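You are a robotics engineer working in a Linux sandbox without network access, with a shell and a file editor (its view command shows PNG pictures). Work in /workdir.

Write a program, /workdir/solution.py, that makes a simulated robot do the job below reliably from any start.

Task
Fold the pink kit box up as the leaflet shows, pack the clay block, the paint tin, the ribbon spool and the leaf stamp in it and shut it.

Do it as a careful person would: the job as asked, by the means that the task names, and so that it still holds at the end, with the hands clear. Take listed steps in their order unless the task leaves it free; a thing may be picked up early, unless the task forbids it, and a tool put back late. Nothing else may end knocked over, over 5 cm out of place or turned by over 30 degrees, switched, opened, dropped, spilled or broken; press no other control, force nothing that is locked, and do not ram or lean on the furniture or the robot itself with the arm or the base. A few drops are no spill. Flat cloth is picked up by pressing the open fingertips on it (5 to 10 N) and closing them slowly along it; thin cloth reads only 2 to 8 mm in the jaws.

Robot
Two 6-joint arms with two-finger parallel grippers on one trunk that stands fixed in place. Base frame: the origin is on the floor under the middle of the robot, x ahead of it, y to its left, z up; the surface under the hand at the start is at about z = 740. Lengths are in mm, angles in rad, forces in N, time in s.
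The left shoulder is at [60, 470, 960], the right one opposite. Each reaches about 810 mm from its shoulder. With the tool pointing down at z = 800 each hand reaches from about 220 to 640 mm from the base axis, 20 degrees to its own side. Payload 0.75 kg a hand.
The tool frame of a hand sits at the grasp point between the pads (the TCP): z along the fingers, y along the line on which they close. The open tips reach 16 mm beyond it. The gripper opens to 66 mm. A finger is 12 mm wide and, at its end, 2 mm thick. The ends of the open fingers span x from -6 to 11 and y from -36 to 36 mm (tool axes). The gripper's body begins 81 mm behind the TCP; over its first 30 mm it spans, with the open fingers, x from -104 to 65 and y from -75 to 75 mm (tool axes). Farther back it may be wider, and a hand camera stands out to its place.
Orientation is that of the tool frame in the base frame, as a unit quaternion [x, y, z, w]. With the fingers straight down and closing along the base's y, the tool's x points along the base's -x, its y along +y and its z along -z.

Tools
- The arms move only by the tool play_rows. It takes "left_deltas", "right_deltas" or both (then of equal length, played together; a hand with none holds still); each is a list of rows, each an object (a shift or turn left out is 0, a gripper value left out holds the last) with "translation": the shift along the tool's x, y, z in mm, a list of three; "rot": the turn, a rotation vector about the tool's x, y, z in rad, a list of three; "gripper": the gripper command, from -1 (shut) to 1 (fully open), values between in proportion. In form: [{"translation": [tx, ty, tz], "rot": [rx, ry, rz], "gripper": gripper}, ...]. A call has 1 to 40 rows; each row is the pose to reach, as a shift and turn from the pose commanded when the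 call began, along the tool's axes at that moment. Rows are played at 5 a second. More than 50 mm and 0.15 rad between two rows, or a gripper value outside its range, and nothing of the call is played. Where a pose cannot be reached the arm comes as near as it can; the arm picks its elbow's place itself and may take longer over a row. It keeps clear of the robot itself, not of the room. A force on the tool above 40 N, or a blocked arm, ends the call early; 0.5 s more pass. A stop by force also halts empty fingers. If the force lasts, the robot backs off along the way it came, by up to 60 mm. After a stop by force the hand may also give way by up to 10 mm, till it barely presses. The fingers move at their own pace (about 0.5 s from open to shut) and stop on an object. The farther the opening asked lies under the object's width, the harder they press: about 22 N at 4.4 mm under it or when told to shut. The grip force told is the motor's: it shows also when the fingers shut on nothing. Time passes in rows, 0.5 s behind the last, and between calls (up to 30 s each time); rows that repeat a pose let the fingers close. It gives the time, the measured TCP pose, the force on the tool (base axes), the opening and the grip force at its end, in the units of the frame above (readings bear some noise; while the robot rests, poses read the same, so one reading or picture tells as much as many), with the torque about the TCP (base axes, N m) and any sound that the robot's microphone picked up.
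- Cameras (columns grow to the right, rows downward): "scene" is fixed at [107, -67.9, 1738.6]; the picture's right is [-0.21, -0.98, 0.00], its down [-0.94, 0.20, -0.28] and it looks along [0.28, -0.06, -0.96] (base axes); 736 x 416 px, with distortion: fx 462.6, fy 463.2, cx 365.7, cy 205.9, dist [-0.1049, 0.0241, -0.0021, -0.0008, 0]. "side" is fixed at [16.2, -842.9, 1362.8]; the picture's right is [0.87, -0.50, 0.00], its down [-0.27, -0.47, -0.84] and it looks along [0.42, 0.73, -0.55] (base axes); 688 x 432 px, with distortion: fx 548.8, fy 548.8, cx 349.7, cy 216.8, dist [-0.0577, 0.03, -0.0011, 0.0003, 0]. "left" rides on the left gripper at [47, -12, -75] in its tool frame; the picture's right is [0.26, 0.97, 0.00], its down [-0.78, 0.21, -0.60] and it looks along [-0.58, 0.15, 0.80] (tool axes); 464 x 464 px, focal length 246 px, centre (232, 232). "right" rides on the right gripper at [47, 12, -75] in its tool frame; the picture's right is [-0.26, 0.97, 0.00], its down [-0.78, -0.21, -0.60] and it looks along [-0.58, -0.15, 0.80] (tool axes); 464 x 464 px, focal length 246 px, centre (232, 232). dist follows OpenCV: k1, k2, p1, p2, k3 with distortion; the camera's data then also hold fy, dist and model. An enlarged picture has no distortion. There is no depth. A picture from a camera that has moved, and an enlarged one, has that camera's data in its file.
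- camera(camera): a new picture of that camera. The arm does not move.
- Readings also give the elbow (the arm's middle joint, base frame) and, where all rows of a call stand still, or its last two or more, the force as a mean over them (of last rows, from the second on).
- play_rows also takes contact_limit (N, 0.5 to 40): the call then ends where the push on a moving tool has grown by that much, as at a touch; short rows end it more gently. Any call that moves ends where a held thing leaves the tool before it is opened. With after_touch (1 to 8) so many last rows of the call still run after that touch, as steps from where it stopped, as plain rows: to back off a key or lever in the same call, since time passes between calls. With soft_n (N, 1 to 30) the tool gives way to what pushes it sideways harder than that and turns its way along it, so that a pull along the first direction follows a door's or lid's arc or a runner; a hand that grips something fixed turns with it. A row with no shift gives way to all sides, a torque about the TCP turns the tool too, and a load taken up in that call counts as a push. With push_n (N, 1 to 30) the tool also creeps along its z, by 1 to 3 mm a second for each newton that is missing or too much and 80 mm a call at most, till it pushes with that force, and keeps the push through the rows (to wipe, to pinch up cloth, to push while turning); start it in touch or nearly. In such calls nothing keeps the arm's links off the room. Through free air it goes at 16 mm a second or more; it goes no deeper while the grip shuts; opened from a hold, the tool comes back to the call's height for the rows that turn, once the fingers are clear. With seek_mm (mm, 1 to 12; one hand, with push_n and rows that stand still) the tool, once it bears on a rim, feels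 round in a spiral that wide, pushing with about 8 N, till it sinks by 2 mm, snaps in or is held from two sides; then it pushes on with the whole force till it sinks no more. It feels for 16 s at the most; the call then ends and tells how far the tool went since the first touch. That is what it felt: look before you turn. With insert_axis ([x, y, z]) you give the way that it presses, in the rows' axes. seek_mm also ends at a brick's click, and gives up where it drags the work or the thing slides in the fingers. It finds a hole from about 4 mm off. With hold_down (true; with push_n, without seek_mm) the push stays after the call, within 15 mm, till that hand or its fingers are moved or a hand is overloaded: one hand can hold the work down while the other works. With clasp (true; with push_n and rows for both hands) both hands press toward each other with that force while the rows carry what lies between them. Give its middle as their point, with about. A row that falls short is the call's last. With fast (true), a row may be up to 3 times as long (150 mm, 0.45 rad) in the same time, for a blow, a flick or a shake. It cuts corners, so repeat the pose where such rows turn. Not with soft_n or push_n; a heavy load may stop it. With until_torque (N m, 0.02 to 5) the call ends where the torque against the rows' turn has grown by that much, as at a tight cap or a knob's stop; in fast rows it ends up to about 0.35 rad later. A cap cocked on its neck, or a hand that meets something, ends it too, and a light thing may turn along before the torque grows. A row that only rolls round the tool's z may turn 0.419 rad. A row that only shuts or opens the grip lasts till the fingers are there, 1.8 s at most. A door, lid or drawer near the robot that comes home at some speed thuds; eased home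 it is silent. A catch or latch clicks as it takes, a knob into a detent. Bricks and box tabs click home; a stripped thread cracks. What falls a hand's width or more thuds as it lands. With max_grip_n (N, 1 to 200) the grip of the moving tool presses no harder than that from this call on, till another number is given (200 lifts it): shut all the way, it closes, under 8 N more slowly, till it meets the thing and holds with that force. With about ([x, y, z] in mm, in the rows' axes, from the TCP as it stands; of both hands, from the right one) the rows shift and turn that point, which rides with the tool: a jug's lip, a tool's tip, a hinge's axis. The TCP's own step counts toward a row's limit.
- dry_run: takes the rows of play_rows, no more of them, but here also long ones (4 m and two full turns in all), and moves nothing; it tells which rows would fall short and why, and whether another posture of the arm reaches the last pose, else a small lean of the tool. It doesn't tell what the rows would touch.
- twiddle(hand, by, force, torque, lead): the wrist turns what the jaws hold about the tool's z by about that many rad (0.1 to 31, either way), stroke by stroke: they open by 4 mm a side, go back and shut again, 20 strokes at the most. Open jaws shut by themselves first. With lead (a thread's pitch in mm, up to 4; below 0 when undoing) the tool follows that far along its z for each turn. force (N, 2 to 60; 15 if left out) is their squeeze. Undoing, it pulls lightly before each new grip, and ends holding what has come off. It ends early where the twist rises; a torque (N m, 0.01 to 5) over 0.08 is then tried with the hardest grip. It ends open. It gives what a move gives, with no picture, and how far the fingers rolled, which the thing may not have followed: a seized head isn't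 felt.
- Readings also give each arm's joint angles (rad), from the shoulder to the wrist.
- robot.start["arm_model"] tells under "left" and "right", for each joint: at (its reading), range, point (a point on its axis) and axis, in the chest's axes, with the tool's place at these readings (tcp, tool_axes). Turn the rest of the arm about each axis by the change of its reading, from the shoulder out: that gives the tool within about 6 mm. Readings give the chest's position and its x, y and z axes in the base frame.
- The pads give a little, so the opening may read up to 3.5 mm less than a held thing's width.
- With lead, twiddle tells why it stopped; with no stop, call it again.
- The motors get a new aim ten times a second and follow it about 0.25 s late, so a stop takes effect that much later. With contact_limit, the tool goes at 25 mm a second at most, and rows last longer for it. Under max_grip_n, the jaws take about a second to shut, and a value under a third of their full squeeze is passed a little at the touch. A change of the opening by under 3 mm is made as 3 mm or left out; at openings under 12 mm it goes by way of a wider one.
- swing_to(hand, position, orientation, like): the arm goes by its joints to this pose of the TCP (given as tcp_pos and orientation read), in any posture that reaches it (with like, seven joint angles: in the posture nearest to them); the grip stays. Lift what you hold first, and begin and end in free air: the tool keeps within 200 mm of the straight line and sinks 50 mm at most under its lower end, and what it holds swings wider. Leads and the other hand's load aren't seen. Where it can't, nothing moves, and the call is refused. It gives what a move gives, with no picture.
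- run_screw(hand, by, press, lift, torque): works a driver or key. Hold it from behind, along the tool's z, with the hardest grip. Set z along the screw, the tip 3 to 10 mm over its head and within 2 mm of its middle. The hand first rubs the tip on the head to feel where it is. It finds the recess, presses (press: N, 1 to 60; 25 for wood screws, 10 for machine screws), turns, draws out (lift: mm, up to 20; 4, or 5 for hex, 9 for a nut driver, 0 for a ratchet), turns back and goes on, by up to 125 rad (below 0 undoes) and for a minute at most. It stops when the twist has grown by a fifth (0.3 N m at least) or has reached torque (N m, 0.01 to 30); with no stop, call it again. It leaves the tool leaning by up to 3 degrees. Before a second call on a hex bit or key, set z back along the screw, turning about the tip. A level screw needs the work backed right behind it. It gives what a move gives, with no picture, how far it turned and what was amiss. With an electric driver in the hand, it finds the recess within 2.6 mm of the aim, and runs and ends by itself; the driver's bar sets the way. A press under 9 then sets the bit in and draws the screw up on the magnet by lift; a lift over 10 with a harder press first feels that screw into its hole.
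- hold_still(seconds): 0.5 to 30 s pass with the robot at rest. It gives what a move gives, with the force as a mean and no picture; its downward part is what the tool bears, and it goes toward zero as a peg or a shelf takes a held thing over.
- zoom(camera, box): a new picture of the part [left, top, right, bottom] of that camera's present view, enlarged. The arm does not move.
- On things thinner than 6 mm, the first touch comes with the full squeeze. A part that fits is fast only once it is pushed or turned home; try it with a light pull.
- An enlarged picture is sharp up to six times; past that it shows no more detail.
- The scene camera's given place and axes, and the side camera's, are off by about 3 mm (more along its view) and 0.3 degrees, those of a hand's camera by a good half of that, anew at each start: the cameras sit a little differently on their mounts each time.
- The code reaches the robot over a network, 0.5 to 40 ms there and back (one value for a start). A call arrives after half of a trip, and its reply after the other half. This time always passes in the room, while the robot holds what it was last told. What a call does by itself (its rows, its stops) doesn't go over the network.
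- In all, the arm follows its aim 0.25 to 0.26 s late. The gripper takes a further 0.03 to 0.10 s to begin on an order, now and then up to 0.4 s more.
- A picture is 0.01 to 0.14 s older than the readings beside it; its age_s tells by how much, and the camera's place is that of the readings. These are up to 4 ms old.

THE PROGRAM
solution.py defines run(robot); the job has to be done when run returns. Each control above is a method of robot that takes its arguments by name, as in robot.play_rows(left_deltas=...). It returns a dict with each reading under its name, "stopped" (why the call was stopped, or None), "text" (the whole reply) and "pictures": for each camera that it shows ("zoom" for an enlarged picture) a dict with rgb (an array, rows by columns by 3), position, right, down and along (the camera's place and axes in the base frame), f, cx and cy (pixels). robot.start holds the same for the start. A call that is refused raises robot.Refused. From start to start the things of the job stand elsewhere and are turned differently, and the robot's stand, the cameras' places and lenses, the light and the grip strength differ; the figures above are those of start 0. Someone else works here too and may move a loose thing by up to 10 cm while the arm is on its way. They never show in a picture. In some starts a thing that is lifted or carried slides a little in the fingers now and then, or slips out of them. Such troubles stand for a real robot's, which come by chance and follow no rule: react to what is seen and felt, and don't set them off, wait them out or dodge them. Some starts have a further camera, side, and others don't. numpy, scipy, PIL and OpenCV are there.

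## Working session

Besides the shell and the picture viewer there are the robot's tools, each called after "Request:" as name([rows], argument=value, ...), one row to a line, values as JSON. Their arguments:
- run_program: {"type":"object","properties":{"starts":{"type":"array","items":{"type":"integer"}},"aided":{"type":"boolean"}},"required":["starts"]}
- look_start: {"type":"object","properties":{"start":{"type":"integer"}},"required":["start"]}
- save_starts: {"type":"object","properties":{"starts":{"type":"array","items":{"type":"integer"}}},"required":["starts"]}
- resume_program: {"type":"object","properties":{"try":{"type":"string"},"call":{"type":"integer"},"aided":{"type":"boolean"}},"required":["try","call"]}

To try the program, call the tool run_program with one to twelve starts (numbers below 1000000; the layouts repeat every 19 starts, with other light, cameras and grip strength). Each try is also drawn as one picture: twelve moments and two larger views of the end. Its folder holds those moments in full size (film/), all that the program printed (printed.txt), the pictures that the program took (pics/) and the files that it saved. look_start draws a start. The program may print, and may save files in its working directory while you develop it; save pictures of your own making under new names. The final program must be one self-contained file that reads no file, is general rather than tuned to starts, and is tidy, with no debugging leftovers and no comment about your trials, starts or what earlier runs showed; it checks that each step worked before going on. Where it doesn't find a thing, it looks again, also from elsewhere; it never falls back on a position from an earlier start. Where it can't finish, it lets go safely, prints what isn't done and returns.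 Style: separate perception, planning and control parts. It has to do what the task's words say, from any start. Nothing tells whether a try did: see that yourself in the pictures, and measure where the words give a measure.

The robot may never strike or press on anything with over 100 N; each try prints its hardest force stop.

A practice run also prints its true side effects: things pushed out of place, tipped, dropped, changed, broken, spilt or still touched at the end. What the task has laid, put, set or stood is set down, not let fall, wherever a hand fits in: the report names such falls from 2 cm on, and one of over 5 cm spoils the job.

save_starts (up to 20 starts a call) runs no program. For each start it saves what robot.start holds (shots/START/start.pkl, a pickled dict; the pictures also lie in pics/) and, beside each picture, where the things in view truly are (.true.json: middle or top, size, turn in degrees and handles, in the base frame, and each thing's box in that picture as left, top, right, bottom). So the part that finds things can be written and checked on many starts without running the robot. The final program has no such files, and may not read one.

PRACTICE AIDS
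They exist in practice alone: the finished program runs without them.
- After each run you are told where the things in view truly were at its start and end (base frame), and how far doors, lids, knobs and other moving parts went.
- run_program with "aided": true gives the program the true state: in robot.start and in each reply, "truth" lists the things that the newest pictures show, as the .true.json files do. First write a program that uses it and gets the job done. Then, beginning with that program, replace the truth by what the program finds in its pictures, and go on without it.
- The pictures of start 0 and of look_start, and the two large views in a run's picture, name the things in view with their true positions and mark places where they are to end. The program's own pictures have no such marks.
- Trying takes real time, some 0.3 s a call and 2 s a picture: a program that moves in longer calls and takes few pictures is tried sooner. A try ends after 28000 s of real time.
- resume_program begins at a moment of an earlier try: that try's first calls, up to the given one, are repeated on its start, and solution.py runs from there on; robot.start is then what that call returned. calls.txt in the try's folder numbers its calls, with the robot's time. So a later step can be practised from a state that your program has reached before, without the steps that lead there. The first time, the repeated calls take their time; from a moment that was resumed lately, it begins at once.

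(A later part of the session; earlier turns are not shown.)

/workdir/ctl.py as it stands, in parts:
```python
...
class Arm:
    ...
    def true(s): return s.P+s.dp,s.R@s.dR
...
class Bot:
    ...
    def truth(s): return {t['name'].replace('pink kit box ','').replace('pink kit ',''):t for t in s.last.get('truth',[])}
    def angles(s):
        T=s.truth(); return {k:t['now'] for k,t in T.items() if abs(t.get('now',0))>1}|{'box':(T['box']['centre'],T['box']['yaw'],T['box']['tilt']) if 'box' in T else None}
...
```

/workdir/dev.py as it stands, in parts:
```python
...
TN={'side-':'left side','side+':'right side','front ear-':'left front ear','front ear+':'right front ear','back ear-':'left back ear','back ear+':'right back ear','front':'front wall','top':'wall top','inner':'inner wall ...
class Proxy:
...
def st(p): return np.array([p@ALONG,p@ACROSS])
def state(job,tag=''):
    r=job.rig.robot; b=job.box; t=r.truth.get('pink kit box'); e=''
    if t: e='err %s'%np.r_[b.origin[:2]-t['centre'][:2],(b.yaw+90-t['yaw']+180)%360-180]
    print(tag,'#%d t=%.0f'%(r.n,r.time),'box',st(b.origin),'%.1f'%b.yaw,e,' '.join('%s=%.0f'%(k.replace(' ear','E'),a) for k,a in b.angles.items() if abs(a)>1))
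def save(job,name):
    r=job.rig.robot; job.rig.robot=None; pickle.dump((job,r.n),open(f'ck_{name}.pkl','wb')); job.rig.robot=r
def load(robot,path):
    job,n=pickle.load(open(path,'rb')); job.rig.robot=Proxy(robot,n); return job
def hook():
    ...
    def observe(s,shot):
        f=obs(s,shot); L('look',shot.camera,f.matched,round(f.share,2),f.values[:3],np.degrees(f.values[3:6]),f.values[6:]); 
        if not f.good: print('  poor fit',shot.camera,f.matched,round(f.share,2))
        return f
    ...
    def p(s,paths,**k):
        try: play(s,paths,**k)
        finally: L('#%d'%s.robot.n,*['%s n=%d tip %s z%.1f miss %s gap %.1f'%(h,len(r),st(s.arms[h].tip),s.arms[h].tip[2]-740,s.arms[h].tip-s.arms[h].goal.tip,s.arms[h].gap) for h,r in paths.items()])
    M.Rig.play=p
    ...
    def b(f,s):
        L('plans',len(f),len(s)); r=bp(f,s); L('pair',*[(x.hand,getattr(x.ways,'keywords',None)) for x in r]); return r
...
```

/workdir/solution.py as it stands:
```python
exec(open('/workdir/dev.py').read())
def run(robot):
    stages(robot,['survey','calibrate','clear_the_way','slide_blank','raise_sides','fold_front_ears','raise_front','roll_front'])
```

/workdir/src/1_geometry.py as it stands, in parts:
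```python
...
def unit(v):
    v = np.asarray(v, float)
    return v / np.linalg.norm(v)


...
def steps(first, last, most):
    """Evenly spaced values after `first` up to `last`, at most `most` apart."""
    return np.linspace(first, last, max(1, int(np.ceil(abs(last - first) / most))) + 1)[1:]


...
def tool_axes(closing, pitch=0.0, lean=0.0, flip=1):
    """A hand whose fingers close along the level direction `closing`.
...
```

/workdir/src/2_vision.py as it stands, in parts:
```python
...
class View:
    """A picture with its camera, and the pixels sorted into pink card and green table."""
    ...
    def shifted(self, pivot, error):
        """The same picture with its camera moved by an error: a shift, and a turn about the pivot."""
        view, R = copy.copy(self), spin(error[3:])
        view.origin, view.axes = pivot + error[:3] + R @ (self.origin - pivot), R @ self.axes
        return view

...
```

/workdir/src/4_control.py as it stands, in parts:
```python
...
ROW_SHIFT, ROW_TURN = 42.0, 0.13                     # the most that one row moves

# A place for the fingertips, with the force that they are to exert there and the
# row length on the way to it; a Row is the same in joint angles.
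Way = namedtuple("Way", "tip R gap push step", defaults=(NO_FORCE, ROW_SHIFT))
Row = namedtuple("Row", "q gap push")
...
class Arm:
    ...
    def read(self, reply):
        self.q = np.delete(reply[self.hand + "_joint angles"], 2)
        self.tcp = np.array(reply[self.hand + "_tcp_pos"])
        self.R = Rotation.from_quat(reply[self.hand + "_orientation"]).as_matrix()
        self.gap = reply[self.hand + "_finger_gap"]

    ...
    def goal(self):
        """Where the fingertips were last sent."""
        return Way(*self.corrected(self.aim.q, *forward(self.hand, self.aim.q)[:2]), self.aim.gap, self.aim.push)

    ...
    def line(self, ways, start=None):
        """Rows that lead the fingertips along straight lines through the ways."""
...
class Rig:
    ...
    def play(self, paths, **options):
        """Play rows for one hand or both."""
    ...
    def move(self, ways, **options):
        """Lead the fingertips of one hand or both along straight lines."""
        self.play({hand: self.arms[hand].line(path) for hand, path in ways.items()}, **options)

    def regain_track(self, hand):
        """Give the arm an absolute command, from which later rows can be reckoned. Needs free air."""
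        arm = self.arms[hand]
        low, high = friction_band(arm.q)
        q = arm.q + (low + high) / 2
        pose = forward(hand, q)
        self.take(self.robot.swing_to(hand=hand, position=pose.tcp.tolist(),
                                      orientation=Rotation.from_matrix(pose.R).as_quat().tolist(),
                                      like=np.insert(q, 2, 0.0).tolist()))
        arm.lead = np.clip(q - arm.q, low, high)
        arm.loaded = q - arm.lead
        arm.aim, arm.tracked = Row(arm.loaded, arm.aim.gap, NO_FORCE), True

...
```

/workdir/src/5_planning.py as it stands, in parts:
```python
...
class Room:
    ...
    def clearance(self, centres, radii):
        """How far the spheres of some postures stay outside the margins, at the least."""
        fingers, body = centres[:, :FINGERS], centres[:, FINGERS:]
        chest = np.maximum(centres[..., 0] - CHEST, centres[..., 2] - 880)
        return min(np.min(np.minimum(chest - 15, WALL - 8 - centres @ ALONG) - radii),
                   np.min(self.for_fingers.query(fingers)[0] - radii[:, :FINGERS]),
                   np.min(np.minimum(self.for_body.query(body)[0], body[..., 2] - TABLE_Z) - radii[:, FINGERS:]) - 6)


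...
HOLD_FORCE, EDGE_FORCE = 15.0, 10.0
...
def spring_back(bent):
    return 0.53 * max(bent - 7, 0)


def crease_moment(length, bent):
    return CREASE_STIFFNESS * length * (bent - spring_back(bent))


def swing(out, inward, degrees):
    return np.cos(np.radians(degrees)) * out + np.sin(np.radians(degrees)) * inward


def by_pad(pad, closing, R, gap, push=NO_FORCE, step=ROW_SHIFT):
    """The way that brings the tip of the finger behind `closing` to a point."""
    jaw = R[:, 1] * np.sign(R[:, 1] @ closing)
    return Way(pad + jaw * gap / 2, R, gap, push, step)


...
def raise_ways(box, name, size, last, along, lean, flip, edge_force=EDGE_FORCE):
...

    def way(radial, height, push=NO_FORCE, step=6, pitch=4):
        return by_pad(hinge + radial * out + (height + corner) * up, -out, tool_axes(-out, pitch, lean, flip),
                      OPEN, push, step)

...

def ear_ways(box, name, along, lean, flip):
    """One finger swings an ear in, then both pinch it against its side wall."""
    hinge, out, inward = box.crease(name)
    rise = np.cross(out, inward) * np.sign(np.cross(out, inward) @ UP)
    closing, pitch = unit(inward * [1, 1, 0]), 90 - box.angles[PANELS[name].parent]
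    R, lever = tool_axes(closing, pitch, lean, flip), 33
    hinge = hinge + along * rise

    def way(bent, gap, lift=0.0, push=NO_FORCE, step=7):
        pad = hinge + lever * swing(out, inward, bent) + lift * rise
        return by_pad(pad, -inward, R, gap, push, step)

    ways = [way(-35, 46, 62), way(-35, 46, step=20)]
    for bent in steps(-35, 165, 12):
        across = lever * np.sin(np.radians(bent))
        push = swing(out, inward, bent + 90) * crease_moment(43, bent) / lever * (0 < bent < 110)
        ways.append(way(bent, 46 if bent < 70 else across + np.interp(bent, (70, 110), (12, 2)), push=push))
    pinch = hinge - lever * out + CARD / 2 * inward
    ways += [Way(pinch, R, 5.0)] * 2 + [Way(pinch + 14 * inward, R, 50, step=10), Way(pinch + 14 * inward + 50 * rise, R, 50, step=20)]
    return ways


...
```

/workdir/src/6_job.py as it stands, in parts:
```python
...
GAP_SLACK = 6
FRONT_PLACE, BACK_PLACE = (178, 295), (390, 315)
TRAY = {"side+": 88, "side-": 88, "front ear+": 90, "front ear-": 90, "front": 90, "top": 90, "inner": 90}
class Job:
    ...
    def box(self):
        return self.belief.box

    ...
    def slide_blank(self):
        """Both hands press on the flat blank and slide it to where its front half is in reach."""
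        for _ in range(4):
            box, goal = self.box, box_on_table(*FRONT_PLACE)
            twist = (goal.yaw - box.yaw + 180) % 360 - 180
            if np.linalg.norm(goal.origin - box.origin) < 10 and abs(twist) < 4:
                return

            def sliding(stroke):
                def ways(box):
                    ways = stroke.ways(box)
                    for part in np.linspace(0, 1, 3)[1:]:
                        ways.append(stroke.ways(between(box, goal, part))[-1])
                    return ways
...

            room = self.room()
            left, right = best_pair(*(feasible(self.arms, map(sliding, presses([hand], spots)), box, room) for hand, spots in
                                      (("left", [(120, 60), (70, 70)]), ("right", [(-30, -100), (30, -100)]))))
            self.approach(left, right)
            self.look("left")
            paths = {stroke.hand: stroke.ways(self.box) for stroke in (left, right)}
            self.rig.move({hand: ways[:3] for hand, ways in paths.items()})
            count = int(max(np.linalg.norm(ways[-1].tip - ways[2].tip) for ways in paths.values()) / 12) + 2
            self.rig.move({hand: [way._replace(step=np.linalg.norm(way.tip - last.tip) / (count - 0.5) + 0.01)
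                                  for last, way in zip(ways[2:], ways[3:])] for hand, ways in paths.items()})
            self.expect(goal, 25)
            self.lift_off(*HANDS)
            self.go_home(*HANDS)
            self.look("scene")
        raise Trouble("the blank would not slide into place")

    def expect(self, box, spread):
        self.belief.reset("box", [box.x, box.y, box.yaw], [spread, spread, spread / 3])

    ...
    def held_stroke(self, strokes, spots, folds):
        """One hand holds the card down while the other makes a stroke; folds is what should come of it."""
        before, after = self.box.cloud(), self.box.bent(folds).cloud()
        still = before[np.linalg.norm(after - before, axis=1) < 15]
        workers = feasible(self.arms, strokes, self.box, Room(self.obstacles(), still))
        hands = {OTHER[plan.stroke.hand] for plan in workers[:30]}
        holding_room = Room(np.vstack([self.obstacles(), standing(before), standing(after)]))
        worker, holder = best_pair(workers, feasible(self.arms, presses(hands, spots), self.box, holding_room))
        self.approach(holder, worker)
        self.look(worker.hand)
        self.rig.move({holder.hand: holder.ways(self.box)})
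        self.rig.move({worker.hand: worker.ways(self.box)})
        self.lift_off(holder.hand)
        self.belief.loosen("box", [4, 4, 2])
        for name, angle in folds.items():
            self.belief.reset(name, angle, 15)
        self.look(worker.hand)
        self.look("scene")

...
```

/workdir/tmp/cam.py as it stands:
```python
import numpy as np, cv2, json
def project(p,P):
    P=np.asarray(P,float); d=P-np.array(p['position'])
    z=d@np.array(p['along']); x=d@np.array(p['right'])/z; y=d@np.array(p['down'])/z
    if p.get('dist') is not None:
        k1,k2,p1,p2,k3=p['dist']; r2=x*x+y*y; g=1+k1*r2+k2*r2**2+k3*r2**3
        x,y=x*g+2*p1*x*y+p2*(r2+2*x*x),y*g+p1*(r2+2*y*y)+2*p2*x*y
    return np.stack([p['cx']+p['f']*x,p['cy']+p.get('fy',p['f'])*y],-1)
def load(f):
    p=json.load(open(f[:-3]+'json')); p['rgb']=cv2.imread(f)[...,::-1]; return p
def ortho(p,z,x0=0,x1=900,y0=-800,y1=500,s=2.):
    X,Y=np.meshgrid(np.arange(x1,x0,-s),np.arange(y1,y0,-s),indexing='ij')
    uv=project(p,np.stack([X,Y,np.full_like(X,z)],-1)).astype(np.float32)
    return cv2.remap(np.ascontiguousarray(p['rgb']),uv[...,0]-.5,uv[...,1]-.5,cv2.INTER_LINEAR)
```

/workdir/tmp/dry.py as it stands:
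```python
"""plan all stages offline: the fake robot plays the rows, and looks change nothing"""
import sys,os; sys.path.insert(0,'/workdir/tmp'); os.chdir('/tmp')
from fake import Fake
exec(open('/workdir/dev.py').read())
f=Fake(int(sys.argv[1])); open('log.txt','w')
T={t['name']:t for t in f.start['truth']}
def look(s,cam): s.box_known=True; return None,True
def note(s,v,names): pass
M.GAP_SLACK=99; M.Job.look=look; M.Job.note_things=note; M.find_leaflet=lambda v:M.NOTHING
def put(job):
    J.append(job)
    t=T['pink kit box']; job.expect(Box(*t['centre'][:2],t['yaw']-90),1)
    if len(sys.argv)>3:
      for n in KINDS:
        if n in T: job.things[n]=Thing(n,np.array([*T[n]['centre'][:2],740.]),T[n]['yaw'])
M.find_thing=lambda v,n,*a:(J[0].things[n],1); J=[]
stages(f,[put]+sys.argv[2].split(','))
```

View /workdir/runs/021_start5/film.png

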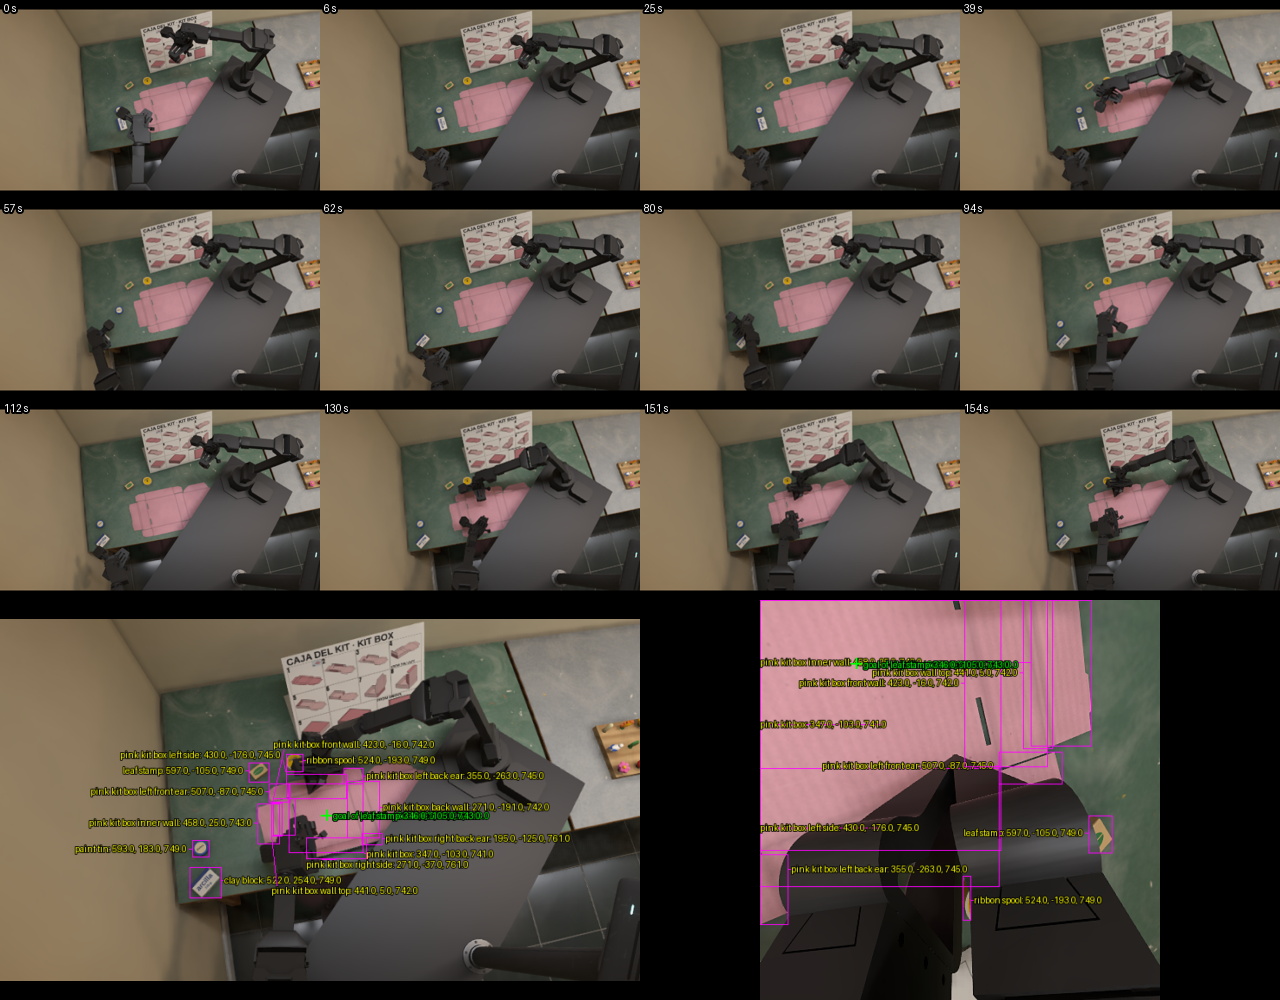

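```bash
cd /workdir && grep -n "" runs/021_start2/log.txt | sed -n '50,80p' | cut -c1-190; ls runs/021_start5/film; python3 -c "
from PIL import Image
a=Image.open('start0/pics/000_side.png').resize((1032,648)); a.save('tmp/a.png')"
```

```text
50:#43 right n=3 tip [235.2 488.4] z5.4 miss [-1.   1.3 -1.6] gap 54.8
51:#44 right n=5 tip [234.3 488.1] z78.5 miss [-1.8  0.9 -0.5] gap 54.8
52:#45 right n=24 tip [-86.9 451.5] z240.7 miss [-2.2 -0.8  0.7] gap 65.9
53:look scene 413 0.89 [0.1 0.  0.2] [-0.  0. -0.] [-0. -0.  0.]
54:thing clay block [548.4 189.1] 8 0.92
55:thing paint tin [235.2 486.8] 0 0.93
56:thing ribbon spool [114.2 481.8] 0 0.89
57:thing leaf stamp [332.7 508. ] 230 0.88
58:plans 106 183
59:pair ('left', None) ('right', None)
60:#47 left n=11 tip [179.5 193.9] z64.2 miss [-3.9 -2.2 -0.6] gap 0.0
61:#48 right n=10 tip [ 98.9 371. ] z65.1 miss [0.3 2.2 0.3] gap 0.0
62:look left 117 0.28 [ 0.1 -0.5 -0.1] [-0.   0.  -0.1] [ 0.2 -0.  -0. ]
63:#50 left n=7 tip [182.8 189.8] z2.2 miss [-4.6  3.1 -0.6] gap 0.0 right n=7 tip [ 92.1 370.6] z4.4 miss [-4.8 -2.4  1.6] gap 0.0
64:#51 left n=14 tip [234.4 217. ] z2.9 miss [-15.3  -4.    0.1] gap 0.0 right n=14 tip [142.4 396.3] z4.3 miss [-3.1 -4.9  1.5] gap 0.0
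65:#52 left n=7 tip [232.5 217.2] z68.3 miss [-1.2 -1.4  3.5] gap 0.0 right n=7 tip [144.7 398.1] z66.1 miss [ 2.9  0.4 -0.2] gap 0.0
66:#53 left n=10 tip [437.4  28.4] z170.7 miss [-0.6 -0.8  0.7] gap 65.9
67:#54 right n=10 tip [-84.9 452.5] z241.9 miss [-0.1 -0.   1.9] gap 65.6
68:look scene 568 0.89 [0.  0.  0.4] [ 0. -0. -0.] [-6.4 -8.1  4.7]
69:plans 149 192
70:pair ('left', None) ('right', None)
71:#56 left n=15 tip [283.5 225.3] z64.6 miss [-0.3  1.6 -0.2] gap 0.0
72:#57 right n=11 tip [147.6 398.1] z64.6 miss [ 1.   1.3 -0.2] gap 0.0
73:look left 558 0.67 [-0.1 -0.2 -0.2] [-0.  0. -0.] [ 0.1  0.2 -0. ]
74:#59 left n=7 tip [283.3 222.7] z3.0 miss [-2.4  3.2  0.2] gap 0.0 right n=7 tip [143.5 397. ] z4.4 miss [-2.8 -1.   1.6] gap 0.0
75:#60 left n=6 tip [288.4 228.1] z3.3 miss [-11.7  -1.9   0.5] gap 0.0 right n=6 tip [144.5 398.5] z4.3 miss [-0.  -5.   1.5] gap 0.0
76:#61 left n=7 tip [286.3 228.4] z67.0 miss [-1.2 -1.7  1.7] gap 0.0 right n=7 tip [145.9 399.1] z68.3 miss [1.5 0.6 2. ] gap 0.0
77:#62 left n=15 tip [440.2  27. ] z170.1 miss [0.4 2.2 0.1] gap 65.9
78:#63 right n=11 tip [-85.3 450.6] z241.1 miss [-1.7  1.1  1.1] gap 65.6
79:look scene 578 0.9 [ 0.  -0.   0.2] [ 0.  0. -0.] [-1.1 -6.3  3.1]
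80:plans 6 84
00_0s.png
01_6s.png
02_25s.png
03_39s.png
04_57s.png
05_62s.png
06_80s.png
07_94s.png
08_112s.png
09_130s.png
10_151s.png
11_154s.png
```

View /workdir/tmp/a.png

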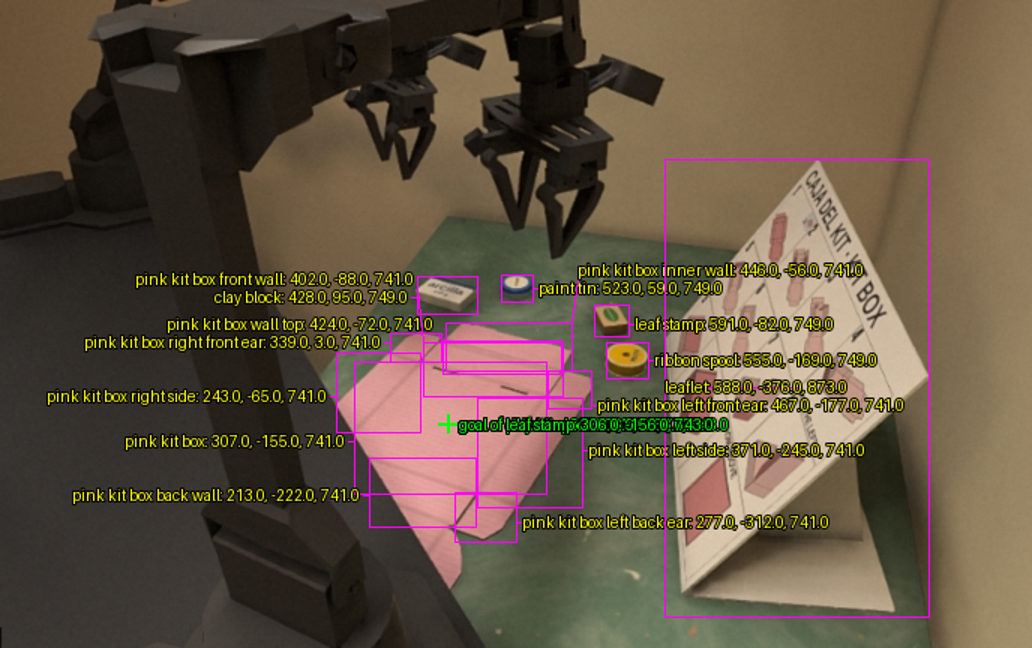

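```bash
cd /workdir && python3 - <<'E'
import glob,json,numpy as np,cv2
fs=[]
for f in sorted(glob.glob('runs/02[01]*/pics/*_[lr]*.json')):
    if 'true' in f: continue
    j=json.load(open(f)); a=j.get('along') or j.get('looks along'); p=j['position']
    fs.append((a[0]+(p[0]-300)/600+(p[2]-900)/400,f,p,a))
fs.sort(); ims=[]
for _,f,p,a in fs[:3]:
    print(f,p,a); im=cv2.imread(f[:-5]+'.png'); ims.append(np.clip(255*(im/255.)**.55,0,255).astype(np.uint8))
cv2.imwrite('tmp/a.png',np.hstack(ims))
E
```

```text
runs/020_start7/pics/104_right.json [350.4, 50.7, 887.9] [-0.5088, -0.5821, -0.6342]
runs/021_start5/pics/062_left.json [408.1, 35.7, 889.5] [-0.5786, -0.3686, -0.7276]
runs/020_start9/pics/009_left.json [359.5, 191.8, 871.5] [-0.2935, -0.8617, -0.414]
```

View /workdir/tmp/a.png

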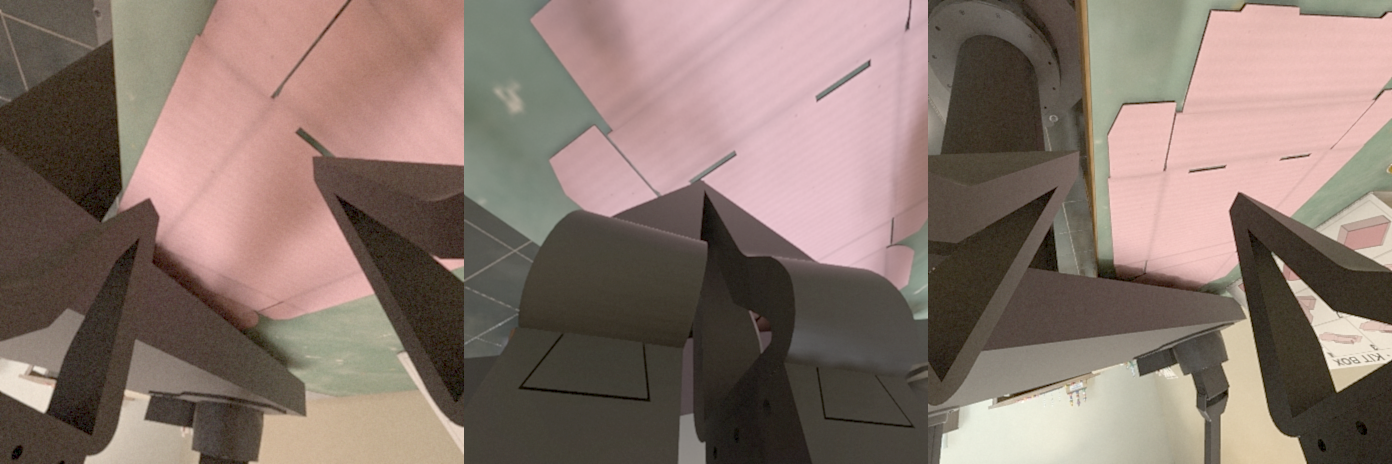

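```bash
cd /workdir && cat > tmp/pl.py <<'E'
import glob,pickle,copy,sys,json
exec(''.join(open(f).read() for f in sorted(glob.glob('/workdir/src/[1-3]*.py'))))
np.set_printoptions(precision=1,suppress=True,linewidth=200)
D=pickle.load(open('tmp/he.pkl','rb'))
for run,pos,pts in (('020_start7',[350.4,50.7,887.9],[(157,264),(240,331),(304,383),(100,307),(80,313),(200,362),(304,410)]),('020_start9',[359.5,191.8,871.5],[(1100-928,278),(1235-928,297),(1060-928,271),(1040-928,348),(1180-928,322)])):
    data,t=pickle.load(open(f'runs/{run}/data.pkl','rb'))
    d=min(data,key=lambda d:np.linalg.norm(np.array(d['pic']['position'])-pos)); e=[x for x in D if np.allclose(x['tcp'],d['tcp'])][0]['e']
    v=View(d['pic']).shifted(d['tcp'],e)
    for p in pts:
        r=v.axes@np.r_[(np.array(p)-v.centre)/v.focal,1]
        print(p,[v.origin+r*(x-v.origin[0])/r[0] for x in (160,170)])
E
python3 tmp/pl.py
```

```text
(157, 264) [array([160. , -96.7, 762.1]), array([170. , -88.9, 768.8])]
(240, 331) [array([ 160. , -294.5,  757.8]), array([ 170. , -276.2,  764.8])]
(304, 383) [array([ 160. , -664.8,  750.6]), array([ 170. , -626.8,  757.9])]
(100, 307) [array([160. , -61.8, 825.5]), array([170. , -55.8, 828.8])]
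(80, 313) [array([160. , -49.7, 835.7]), array([170. , -44.4, 838.5])]
(200, 362) [array([ 160. , -208.6,  825.5]), array([ 170. , -194.8,  828.8])]
(304, 410) [array([ 160. , -658.5,  807.7]), array([ 170. , -620.9,  811.9])]
(172, 278) [array([160. , -39.5, 761.5]), array([170. , -28.3, 767.2])]
(307, 297) [array([ 160. , -659.9,  756.1]), array([ 170. , -617.9,  762. ])]
(132, 271) [array([160. ,  19.3, 760.4]), array([170. ,  27.6, 766.1])]
(112, 348) [array([160. ,  47.6, 834.9]), array([170. ,  54.5, 836.9])]
(252, 322) [array([ 160. , -215.7,  822.6]), array([ 170. , -195.8,  825.3])]
```

```bash
cd /workdir
python3 - <<'E'
s=open('src/4_control.py').read()
s=s.replace('''# A place for the fingertips, with the force that they are to exert there and the
# row length on the way to it; a Row is the same in joint angles.
Way = namedtuple("Way", "tip R gap push step", defaults=(NO_FORCE, ROW_SHIFT))''','''# A place for the fingertips, with the force that they are to exert there, the row length on the
# way to it, and the directions in which they must truly get there; a Row is the same in joint angles.
Way = namedtuple("Way", "tip R gap push step firm", defaults=(NO_FORCE, ROW_SHIFT, ()))''')
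s=s.replace('''    def regain_track(self, hand):''','''    def press_home(self, ways, send, give=lambda: 0.0):
        """Push harder, by send(ways), till the fingertips have got to their ways in the firm directions.

        give() tells how far the work has given way meanwhile.
        """
        for _ in range(3):
            misses = {hand: sum(direction * ((way.tip + give() - self.arms[hand].tip) @ direction) for direction in way.firm)
                      for hand, way in ways.items()}
            if max(map(np.linalg.norm, misses.values())) < 2.5:
                return
            ways = {hand: way._replace(push=way.push + 0.6 * np.clip(misses[hand], -7, 7)) for hand, way in ways.items()}
            send({hand: [way, way] for hand, way in ways.items()})

    def stroke(self, hand, ways, holder):
        """One hand makes a stroke while the other, which holds the work down, braces against it."""
        arm, bracing = self.arms[hand], self.arms[holder]
        hold, held_at = bracing.aim, bracing.tip

        def send(paths):
            rows = arm.line(paths[hand])
            self.play({hand: rows, holder: [hold._replace(push=hold.push - 0.6 * row.push * [1, 1, 0]) for row in rows]})

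        ends = [i + 1 for i, way in enumerate(ways) if way.firm]
        for first, last in zip([0] + ends, ends + [len(ways)]):
            if first < last:
                send({hand: ways[first:last]})
                self.press_home({hand: ways[last - 1]}, send, lambda: (bracing.tip - held_at) * [1, 1, 0])

    def regain_track(self, hand):''')
open('src/4_control.py','w').write(s)

s=open('src/5_planning.py').read()
a=s.index("    def way(radial, height, push=NO_FORCE, step=6, pitch=4):"); b=s.index("def ear_ways")
s=s[:a]+'''    def way(radial, height, pitch, push=NO_FORCE, step=6):
        return by_pad(hinge + radial * out + (height + corner) * up, -out, tool_axes(-out, pitch, lean, flip),
                      OPEN, push, step)

    def lift(first, top, pitch):
        ways = [way(width + 6, first + 8, pitch, step=20), way(width + 5, first, pitch, -3 * up * (first == 0)),
                way(width, first, pitch, -edge_force * out - 2 * up * (first == 0), 3)]
        for height in steps(first, top, 2.5):
            moment = crease_moment(length, np.degrees(np.arcsin(height / width)))
            ways.append(way(np.sqrt(width ** 2 - height ** 2), height, pitch, -edge_force * out + moment / width * up / 2))
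        return ways

    ways = [way(width + 6, 66, 4)]
    if angle < 45:
        ways += lift(0, 0.42 * width, 4) + [way(width + 6, 0.3 * width, 10, step=20)] + lift(0, 15, 18)
    else:
        ways.append(way(width + 6, 20, 18, step=20))
    first = np.degrees(np.arcsin(22 / lever))
    for bent in np.r_[first, steps(first, last, 8)]:
        point = swing(out, up, bent) * lever + swing(out, up, bent - 90) * CARD / 2
        push = swing(out, up, bent + 90) * crease_moment(length, bent) / lever
        ways.append(way(point @ out, point @ up + CARD / 2, np.interp(bent, (first, 90), (18, 10)), push))
    ways[-1] = ways[-1]._replace(firm=(unit(push),))
    for bent in steps(last, min(spring_back(last) - 15, 50), 22):
        point = swing(out, up, bent) * lever
        ways.append(way(point @ out + 2, point @ up + 3, 10, step=20))
    clear = max(width * np.cos(np.radians(spring_back(last))) + 10, point @ out + 2)
    return ways + [way(clear, 30, 4, step=20), way(clear, width + 18, 4, step=25)]


'''+s[b:]
s=s.replace("chest = np.maximum(centres[..., 0] - CHEST, centres[..., 2] - 880)","chest = np.maximum(centres[..., 0] - CHEST, centres[..., 2] - 860)")
open('src/5_planning.py','w').write(s)

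s=open('src/6_job.py').read()
s=s.replace("(178, 295)","(210, 315)")
a=s.index("            count = int(max(np.linalg.norm(ways[-1].tip"); b=s.index("            self.expect(goal, 25)")
s=s[:a]+'''            count = max(np.linalg.norm(ways[-1].tip - ways[2].tip) for ways in paths.values()) // 12 + 2
            for hand, ways in paths.items():
                shift = ways[-1].tip - ways[2].tip
                drag = 0.4 * HOLD_FORCE * shift / max(np.linalg.norm(shift), 5)
                paths[hand] = [way._replace(push=way.push + drag, step=np.linalg.norm(shift) / count + 0.01,
                                            firm=(ALONG, ACROSS)) for way in ways[2:]]
            self.rig.move(paths)
            self.rig.press_home({hand: ways[-1] for hand, ways in paths.items()}, self.rig.move)
'''+s[b:]
s=s.replace("        self.rig.move({worker.hand: worker.ways(self.box)})\n","        self.rig.stroke(worker.hand, worker.ways(self.box), holder.hand)\n")
s=s.replace("if np.linalg.norm(goal.origin - box.origin) < 10 and abs(twist) < 4:","if np.linalg.norm(goal.origin - box.origin) < 8 and abs(twist) < 4:")
open('src/6_job.py','w').write(s)
E
python3 tmp/dry.py 5 survey,clear_the_way,slide_blank,raise_sides,fold_front_ears,raise_front,roll_front 1; grep "^pl\|^pair" /tmp/log.txt
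```

```text
put cpu0 #0 t=0 box [138.6 329.5] 50.0 err [0. 0. 0.] 
survey cpu0 #4 t=6 box [138.6 329.5] 50.0 err [0. 0. 0.] 
  transfer clay block [425.  269.4] -> [550. 190.] left (90, 0, -20, 1) 30
  transfer paint tin [428.5 353.6] -> [550. 310.] left (180, 0, -30, 1) 30
clear_the_way cpu1 #22 t=37 box [138.6 329.5] 50.0 err [0. 0. 0.] 
slide_blank cpu2 #32 t=64 box [210. 315.] 45.0 err [40.2 60.8 -5. ] 
raise_sides cpu2 #52 t=115 box [210. 315.] 45.0 err [40.2 60.8 -5. ] side+=65 side-=65
fold_front_ears cpu2 #63 t=158 box [210. 315.] 45.0 err [40.2 60.8 -5. ] side+=65 side-=65 frontE+=85 frontE-=85
raise_front cpu1 #71 t=189 box [210. 315.] 45.0 err [40.2 60.8 -5. ] front=44 top=5 inner=5 side+=65 side-=65 frontE+=85 frontE-=85
roll_front cpu1 #77 t=214 box [210. 315.] 45.0 err [40.2 60.8 -5. ] front=90 top=90 inner=90 side+=88 side-=88 frontE+=90 frontE-=90
plans 114 184
pair ('left', None) ('right', None)
plans 6 123
pair ('right', {'along': 0, 'lean': -10, 'flip': 1, 'name': 'side-', 'size': (48, 177, 38), 'last': 130}) ('left', {'spot': (0, 65), 'closing': 225, 'pitch': 40, 'lean': 0, 'flip': -1})
plans 14 149
pair ('left', {'along': -40, 'lean': -20, 'flip': -1, 'name': 'side+', 'size': (48, 177, 38), 'last': 130}) ('right', {'spot': (40, -45), 'closing': 0, 'pitch': 25, 'lean': 20, 'flip': -1})
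plans 2 193
pair ('right', {'along': -6, 'lean': -20, 'flip': -1, 'name': 'front ear-'}) ('left', {'spot': (40, 55), 'closing': 225, 'pitch': 15, 'lean': 0, 'flip': -1})
plans 10 275
pair ('left', {'along': -6, 'lean': 10, 'flip': 1, 'name': 'front ear+'}) ('right', {'spot': (0, -55), 'closing': 0, 'pitch': 0, 'lean': 0, 'flip': 1})
plans 3 237
pair ('left', {'along': 0, 'lean': 20, 'flip': -1, 'name': 'front', 'size': (101.5, 173, 38), 'last': 92, 'edge_force': 6}) ('right', {'spot': (-60, 0), 'closing': 45, 'pitch': 15, 'lean': 0, 'flip': -1})
plans 3 138
pair ('left', {'along': 0, 'lean': 20, 'flip': -1}) ('right', {'spot': (-60, 0), 'closing': 135, 'pitch': 0, 'lean': -20, 'flip': -1})
```

```bash
cd /workdir && python3 -c "
import json
print([t for t in json.load(open('shots/5/pics/000_scene.true.json'))['things'] if 'front wall' in t['name']])"
```

```text
[{'name': 'pink kit box front wall', 'centre': [406.0, -46.0, 741.0], 'moves': 'turns', 'axis': [0.76, -0.65, 0.0], 'pivot': [390.0, -65.0, 741.0], 'now': -0.0, 'shut_open': [90.0, 0.0], 'box': [325, 201, 360, 268]}]
```

```bash
cd /workdir && python3 - <<'E'
s=open('dev.py').read()
s=s.replace("""' '.join('%s=%.0f'%(k.replace(' ear','E'),a) for k,a in b.angles.items() if abs(a)>1))""","""' '.join('%s=%.0f/%.0f'%(k.replace(' ear','E'),a,tr(r,k)) for k,a in b.angles.items() if abs(a)>1 or abs(tr(r,k))>2))""")
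s=s.replace("def state(job","def tr(r,k): return r.truth.get('pink kit box '+TN.get(k,'-'),{}).get('now',np.nan)\ndef state(job")
s=s.replace("for h,r in paths.items()])","for h,r in paths.items()],' '.join('%s=%.0f'%(k.replace(' ear','E'),tr(s.robot,k)) for k in TN if abs(tr(s.robot,k))>2))")
s=s.replace("""        if not f.good:""","""        if not f.good:""")
open('dev.py','w').write(s)
E
```

```text
(no output)
```

Request:
run_program(starts=[5], aided=true)

```text
start 5: the program ran to its end; ended at 171 s after 82 calls; force stops 0; side effects: none; picture: runs/022_start5/film.png
truly, at the start (base frame, mm): pink kit box middle [331.0, -135.0, 741.0], turned 140.0 degrees; clay block middle [491.0, 110.0, 749.0], turned -37.0 degrees; pink kit box inside top [330.0, -136.0, 743.0], turned 140.0 degrees; paint tin middle [553.0, 53.0, 749.0], turned -134.0 degrees; ribbon spool middle [524.0, -193.0, 749.0], turned -118.0 degrees; leaf stamp middle [597.0, -105.0, 749.0], turned -106.0 degrees; pink kit box right front ear middle [323.0, 27.0, 741.0], turned to -0.0 degrees (shut 90.0, open 0.0); pink kit box inner wall middle [441.0, -5.0, 741.0], turned to 0.0 degrees (shut 90.0, open 0.0); pink kit box wall top middle [423.0, -26.0, 741.0], turned to -0.0 degrees (shut 90.0, open 0.0); pink kit box front wall middle [406.0, -46.0, 741.0], turned to -0.0 degrees (shut 90.0, open 0.0); pink kit box right side middle [246.0, -63.0, 741.0], turned to 0.0 degrees (shut 90.0, open 0.0); leaflet middle [489.0, -474.0, 873.0], turned -128.0 degrees; pink kit box left back ear middle [340.0, -294.0, 741.0], turned to 0.0 degrees (shut 90.0, open 0.0); pink kit box left side middle [415.0, -206.0, 741.0], turned to 0.0 degrees (shut 90.0, open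 0.0); pink kit box left front ear middle [491.0, -117.0, 741.0], turned to -0.0 degrees (shut 90.0, open 0.0); pink kit box back wall middle [256.0, -223.0, 741.0], turned to -0.0 degrees (shut 90.0, open 0.0)
truly, at the end (base frame, mm): pink kit box middle [357.0, -70.0, 742.0], turned 137.0 degrees; clay block middle [521.0, 253.0, 749.0], turned -95.0 degrees; pink kit box inside top [356.0, -71.0, 743.0], turned 137.0 degrees; paint tin middle [592.0, 183.0, 749.0], turned -103.0 degrees; ribbon spool middle [524.0, -193.0, 749.0], turned -118.0 degrees; leaf stamp middle [597.0, -105.0, 749.0], turned -106.0 degrees; pink kit box right side middle [276.0, 6.0, 742.0], turned to 0.0 degrees (shut 90.0, open 0.0); pink kit box left side middle [437.0, -146.0, 742.0], turned to 1.2 degrees (shut 90.0, open 0.0); pink kit box right front ear middle [357.0, 91.0, 742.0], turned to 0.0 degrees (shut 90.0, open 0.0); pink kit box front wall middle [436.0, 14.0, 742.0], turned to 0.1 degrees (shut 90.0, open 0.0); pink kit box left front ear middle [518.0, -60.0, 742.0], turned to 0.1 degrees (shut 90.0, open 0.0); pink kit box wall top middle [455.0, 34.0, 742.0], turned to 0.5 degrees (shut 90.0, open 0.0); pink kit box inner wall middle [474.0, 54.0, 742.0], turned to -0.0 degrees (shut 90.0, open 0.0); pink kit box back wall middle [277.0, -154.0, 742.0], turned to -0.0 degrees (shut 90.0, open 0.0); pink kit box left back ear middle [358.0, -229.0, 742.0], turned to 0.2 degrees (shut 90.0, open 0.0); pink kit box right back ear middle [197.0, -78.0, 742.0], turned to 0.1 degrees (shut 90.0, open 0.0)
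truly, parts that move: pink kit box right front ear turns from 90 (shut) to 0 (open) degrees: -0 at the start, -0 to -0 on the way, 0 at the end; pink kit box inner wall turns from 90 (shut) to 0 (open) degrees: 0 at the start, 0 to 0 on the way, -0 at the end; pink kit box wall top turns from 90 (shut) to 0 (open) degrees: -0 at the start, -0 to 0.6 on the way, 0.5 at the end; pink kit box front wall turns from 90 (shut) to 0 (open) degrees: -0 at the start, -0.1 to 0.1 on the way, 0.1 at the end; pink kit box right side turns from 90 (shut) to 0 (open) degrees: 0 at the start, 0 to 0.3 on the way, 0 at the end; pink kit box left back ear turns from 90 (shut) to 0 (open) degrees: 0 at the start, 0 to 0.2 on the way, 0.2 at the end; pink kit box left side turns from 90 (shut) to 0 (open) degrees: 0 at the start, 0 to 1.3 on the way, 1.2 at the end; pink kit box left front ear turns from 90 (shut) to 0 (open) degrees: -0 at the start, -0 to 0.1 on the way, 0.1 at the end
survey cpu3 #5 t=6 box [139.9 319.9] 49.5 err [-5.8  7.7 -0.5] 
calibrate cpu2 #23 t=43 box [140.5 324.6] 49.4 err [-2.1  4.8 -0.6] 
  transfer clay block [425.4 259.8] -> [550. 190.] left (90, 0, 0, 1) -60
  transfer paint tin [431.  350.3] -> [550. 290.] left (60, 0, -30, 1) 30
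clear_the_way cpu7 #45 t=84 box [140.7 325.6] 49.4 err [-1.3  4.2 -0.6] 
slide_blank cpu2 #57 t=116 box [203.  317.8] 45.3 err [-0.7  3.8  0.3] 
  poor fit right 66 0.11
raise_sides cpu3 #82 t=170 box [204.8 298.9] 46.4 err [-0.9  3.5 -0.6] side+=35/0 side-=41/1
Traceback (most recent call last):
  File "<string>", line 60, in stages
  File "ALL", line 1381, in fold_front_ears
  File "ALL", line 1358, in held_stroke
  File "<string>", line 45, in b
  File "ALL", line 917, in best_pair
job.Trouble: the two hands find no room for this step

FAILED #82 t=170 box [204.8 298.9] 46.4 err [-0.9  3.5 -0.6] side+=35/0 side-=41/1
```

```bash
cd /workdir && tail -n 42 runs/022_start5/log.txt | cut -c1-220; cat exp.py | head -80; cat runs/018*/solution.py | head -70
```

```text
plans 117 183
pair ('left', None) ('right', None)
#46 left n=26 tip [255.1 256.7] z63.9 miss [-0.3 -0.5 -0.9] gap 0.0 
#47 right n=10 tip [120.8 429.4] z65.7 miss [2.9 0.4 0.9] gap 0.0 
look left 527 0.73 [-0.4  0.5 -0. ] [ 0.  -0.1  0. ] [ 0.1 -0.1 -0. ]
#49 left n=7 tip [257.7 251.8] z1.6 miss [-2.1  4.9 -1.2] gap 0.0 right n=7 tip [115.6 426.5] z4.1 miss [-2.9 -1.1  1.3] gap 0.0 
#50 left n=11 tip [333.3 251. ] z2.6 miss [-0.5  5.2 -0.2] gap 0.0 right n=10 tip [182.8 414.4] z4.4 miss [1.6 2.3 1.6] gap 0.0 
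#51 left n=2 tip [335.3 252.1] z2.5 miss [ 1.7  5.8 -0.3] gap 0.0 right n=2 tip [182.7 414.4] z4.4 miss [1.6 2.3 1.5] gap 0.0 
#52 left n=2 tip [333.2 253.8] z3.7 miss [1.4 3.2 0.9] gap 0.0 right n=2 tip [182.6 414.4] z4.3 miss [1.5 2.2 1.5] gap 0.0 
#53 left n=2 tip [329.8 254.5] z4.2 miss [-0.5  0.2  1.4] gap 0.0 right n=2 tip [182.5 414.4] z4.4 miss [1.4 2.2 1.6] gap 0.0 
#54 left n=8 tip [330.3 254.3] z64.9 miss [ 0.3  0.5 -1.3] gap 0.0 right n=8 tip [183.  415.6] z64.4 miss [ 1.2 -0.6 -2.1] gap 0.0 
#55 left n=27 tip [440.8  26.5] z170.6 miss [0.4 3.  0.7] gap 66.0 
#56 right n=11 tip [-83.3 454. ] z241.7 miss [2.1 0.1 1.7] gap 66.0 
look scene 491 0.98 [0. 0. 0.] [0. 0. 0.] [-3.  -7.   0.3]
plans 6 112
pair ('right', {'along': 0, 'lean': -10, 'flip': 1, 'name': 'side-', 'size': (48, 177, 38), 'last': 130}) ('left', {'spot': (0, 65), 'closing': 225, 'pitch': 40, 'lean': 0, 'flip': -1})
#58 left n=12 tip [203.7 252.5] z63.8 miss [ 0.6  1.  -1. ] gap 0.0 
#59 right n=11 tip [202.6 425. ] z70.3 miss [-1.  -0.4  1. ] gap 66.0 
look right 568 0.99 [-0.2  0.2 -0.4] [-0.1  0.  -0. ] [ 0.2 -0.2  0. ]
#61 left n=7 tip [203.5 250. ] z1.8 miss [-1.5  2.9 -0.9] gap 0.0 
#63 right n=49 tip [197.8 338.2] z32.5 miss [-11.2   3.7  -5.7] gap 66.0 left n=49 tip [207.7 255.1] z3.3 miss [5.1 2.3 0.5] gap 0.0 
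#64 right n=3 tip [201.8 347.4] z36.3 miss [-1.9  0.  -1.9] gap 66.0 left n=3 tip [207.  253.1] z1.8 miss [ 3.2  3.2 -1. ] gap 0.0 
#65 right n=2 tip [204.6 351.7] z38.2 miss [ 3.1 -1.   0. ] gap 66.0 left n=2 tip [206.9 253. ] z1.8 miss [ 3.1  3.2 -1. ] gap 0.0 
#66 right n=7 tip [203.8 402.5] z70.8 miss [ 0.7 -0.2  1.4] gap 66.0 left n=7 tip [206.9 252.6] z1.8 miss [ 2.8  3.5 -1. ] gap 0.0 
#67 left n=7 tip [208.8 249.2] z59.1 miss [-1.1  3.7 -4.6] gap 0.0 
look right 66 0.11 [ 0.  -0.1 -0. ] [-0. -0. -0.] [-1.1  1.7  1.1  6.3]
look scene 202 0.6 [ 0.2 -0.1  0.3] [-0.  0.  0.] [-6.3  6.  -1.6  3.9]
plans 12 149
pair ('left', {'along': -40, 'lean': -20, 'flip': -1, 'name': 'side+', 'size': (48, 177, 38), 'last': 130}) ('right', {'spot': (40, -45), 'closing': 0, 'pitch': 25, 'lean': 20, 'flip': -1})
#70 right n=16 tip [240.8 355.9] z65.4 miss [-0.2 -1.1 -1.3] gap 0.0 
#71 left n=11 tip [245.8 203.9] z71.6 miss [ 1.5 -0.2  1.2] gap 66.0 
look left 637 0.87 [ 0.6 -1.3 -0.4] [-0.1  0.1 -0.2] [ -6.8   6.7   2.2 -26.6]
#73 right n=7 tip [239.8 343.8] z6.4 miss [-2.8 -2.3  1.7] gap 0.0 
#75 left n=51 tip [247.9 270.6] z34.1 miss [ 5.6  2.7 -5.1] gap 66.0 right n=51 tip [240.8 343.4] z6.6 miss [-2.4 -1.3  1.9] gap 0.0 
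#76 left n=2 tip [245.3 269.2] z34.3 miss [ 2.8  1.9 -4.9] gap 66.0 right n=2 tip [240.8 343.4] z6.3 miss [-2.4 -1.3  1.6] gap 0.0 
#77 left n=2 tip [243.  269.5] z36.6 miss [ 1.4  0.  -2.6] gap 66.0 right n=2 tip [240.9 343.4] z6.3 miss [-2.3 -1.2  1.6] gap 0.0 
#78 left n=2 tip [242.1 269. ] z37.7 miss [ 0.4 -0.3 -1.5] gap 66.0 right n=2 tip [241.2 343.5] z6.4 miss [-2.  -1.1  1.7] gap 0.0 
#79 left n=7 tip [242.5 215.6] z68.6 miss [ 1.   0.9 -1.8] gap 66.0 right n=7 tip [241.2 343.5] z6.4 miss [-2.  -1.   1.7] gap 0.0 
#80 right n=7 tip [240.3 344.9] z66.1 miss [ 0.4 -1.7 -2.4] gap 0.0 
look left 593 0.76 [-0.1 -0.  -0.3] [-0.  0. -0.] [  1.2   2.2   0.4 -30.5  -0.1]
look scene 188 0.68 [ 0.  -0.   0.1] [ 0. -0. -0.] [-0.3  0.1 -0.1  0.3 -1.9]
plans 0 0
import sys; sys.path.insert(0,'/workdir'); sys.path.insert(0,'/workdir/tmp')
from ctl import *
from cam import project
import flat
z=np.array([0,0,1.])
def lean(d,deg): return -z*np.cos(np.radians(deg))+unit(d)*np.sin(np.radians(deg))
class X(Bot):
    def box(s):
        t=s.truth()['box']; s.c=np.array(t['centre']); s.c[2]=740; s.yaw=t['yaw']; s.B=Rz(np.radians(s.yaw-90))
    def W(s,*p): return s.c+s.B@np.array(p,float)
    def calib(s,h):
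        a=s.arm[h]; p=s.pic(h); x,n,f,m=flat.fit(p,s.c,s.yaw,a.P)
        dR=a.R.T@Rot.from_rotvec(x[3:]/57.3).as_matrix()@a.R
        print('calib',h,x,np.degrees(Rot.from_matrix(dR).as_rotvec()),n,round(f,2))
        if f>0.75: a.dp=x[:3]; a.dR=dR
    def look(s,p=(0,0,20),w=130):
        q=project(s.r.start['pictures']['scene'],s.W(*p)); s.zoom('scene',[int(q[0]-w),int(q[1]-w*.56),int(q[0]+w),int(q[1]+w*.56)])
    def ang(s,n): return s.truth().get(n,{}).get('now',0)
    def st(s,tag,h='right'):
        a=s.arm[h]; A=s.angles(); print(tag,s.B.T@(a.true()[0]-a.aim[0]),s.B.T@a.F,*[f'{k} {x}' for k,x in A.items() if k!='box'],(s.B.T@(A['box'][0]-s.c))[:2])
import sys; sys.path.insert(0,'/workdir')
from exp import *
def run(robot):
    b=X(robot); b.box(); W=b.W; u,v,z=b.B.T; st=b.st
    RL=frame(lean([.4,-.9,0],30),[-1,0,0]); a=b.arm['right']
    RR=frame_y(lean(v,25),v); off=RR@[0,33,0]
    b.swing('right',W(30,-145,120)+off,RR); b.swing('left',W(40,60,130),RL); b.calib('left')
    b.go(right=[(W(30,-145,50)+off,RR,1)],left=[(W(45,20,70),RL,1)]); b.calib('right')
    b.verbose=False
    b.go(left=[(W(45,20,20),RL,-1)]+[(W(45,20,2.8),RL,-1,5,-z*k) for k in (0,5,10,14)]); st('hold','left')
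    measured=False
    for tilt,over in ((0,10),(12,10),(25,10),(40,10),(0,18),(12,18),(25,18),(40,18)):
        b.box(); RR=frame_y(lean(v,tilt),v); off=RR@[0,33,0]; P=lambda vv,zz,s=4:(W(30,vv,zz)+off,RR,1,s)
        print('--- tilt',tilt,'over',over)
        if tilt==0: RR=frame_y(lean(v,4),v); off=RR@[0,33,0]
        b.go(right=[P(-145,25,15),P(-139,8),P(-139,-2,2)]); st('down')
        b.go(right=[P(-134.5+over,-2,3)]); st('in')
        for zz in (1,3,5):
            b.go(right=[P(-134.5+over,zz,1)]); st(f'z{zz}')
        r=48-over
        arc=lambda d,r,s=3:P(-86.5-r*np.cos(np.radians(d)),1+r*np.sin(np.radians(d)),s)
        for d in (15,25,40,55):
            b.go(right=[arc(d-5,r,2),arc(d,r,2)]); st(f'arc{d}')
            if b.ang('left side')<d/3: break
        ok=b.ang('left side')>35
        b.go(right=[arc(d,62),P(-152,8,8)]); st('back')
        if ok and not measured and b.ang('left side')>9:
            measured=True
            if tilt<25: RR=frame_y(lean(v,25),v); off=RR@[0,33,0]
            for d in (70,90,110,130,150,170):
                b.go(right=[P(-140,3,8),P(-128,3)]+[arc(k,38,8) for k in range(20,d+1,10)]); st(f'push{d}')
                b.go(right=[arc(k,40,8) for k in range(d,20,-10)]+[P(-150,5,8)]); st('  back')
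            b.took(robot.hold_still(seconds=10)); b.look(); st('10 s')
            break
        if b.ang('left side')>2:
            b.go(right=[P(-155,60,15),P(-122,60,15),P(-122,-2,5),P(-122,20)]); st('flatten')
    pickle.dump(b.log,open('log.pkl','wb'))
```

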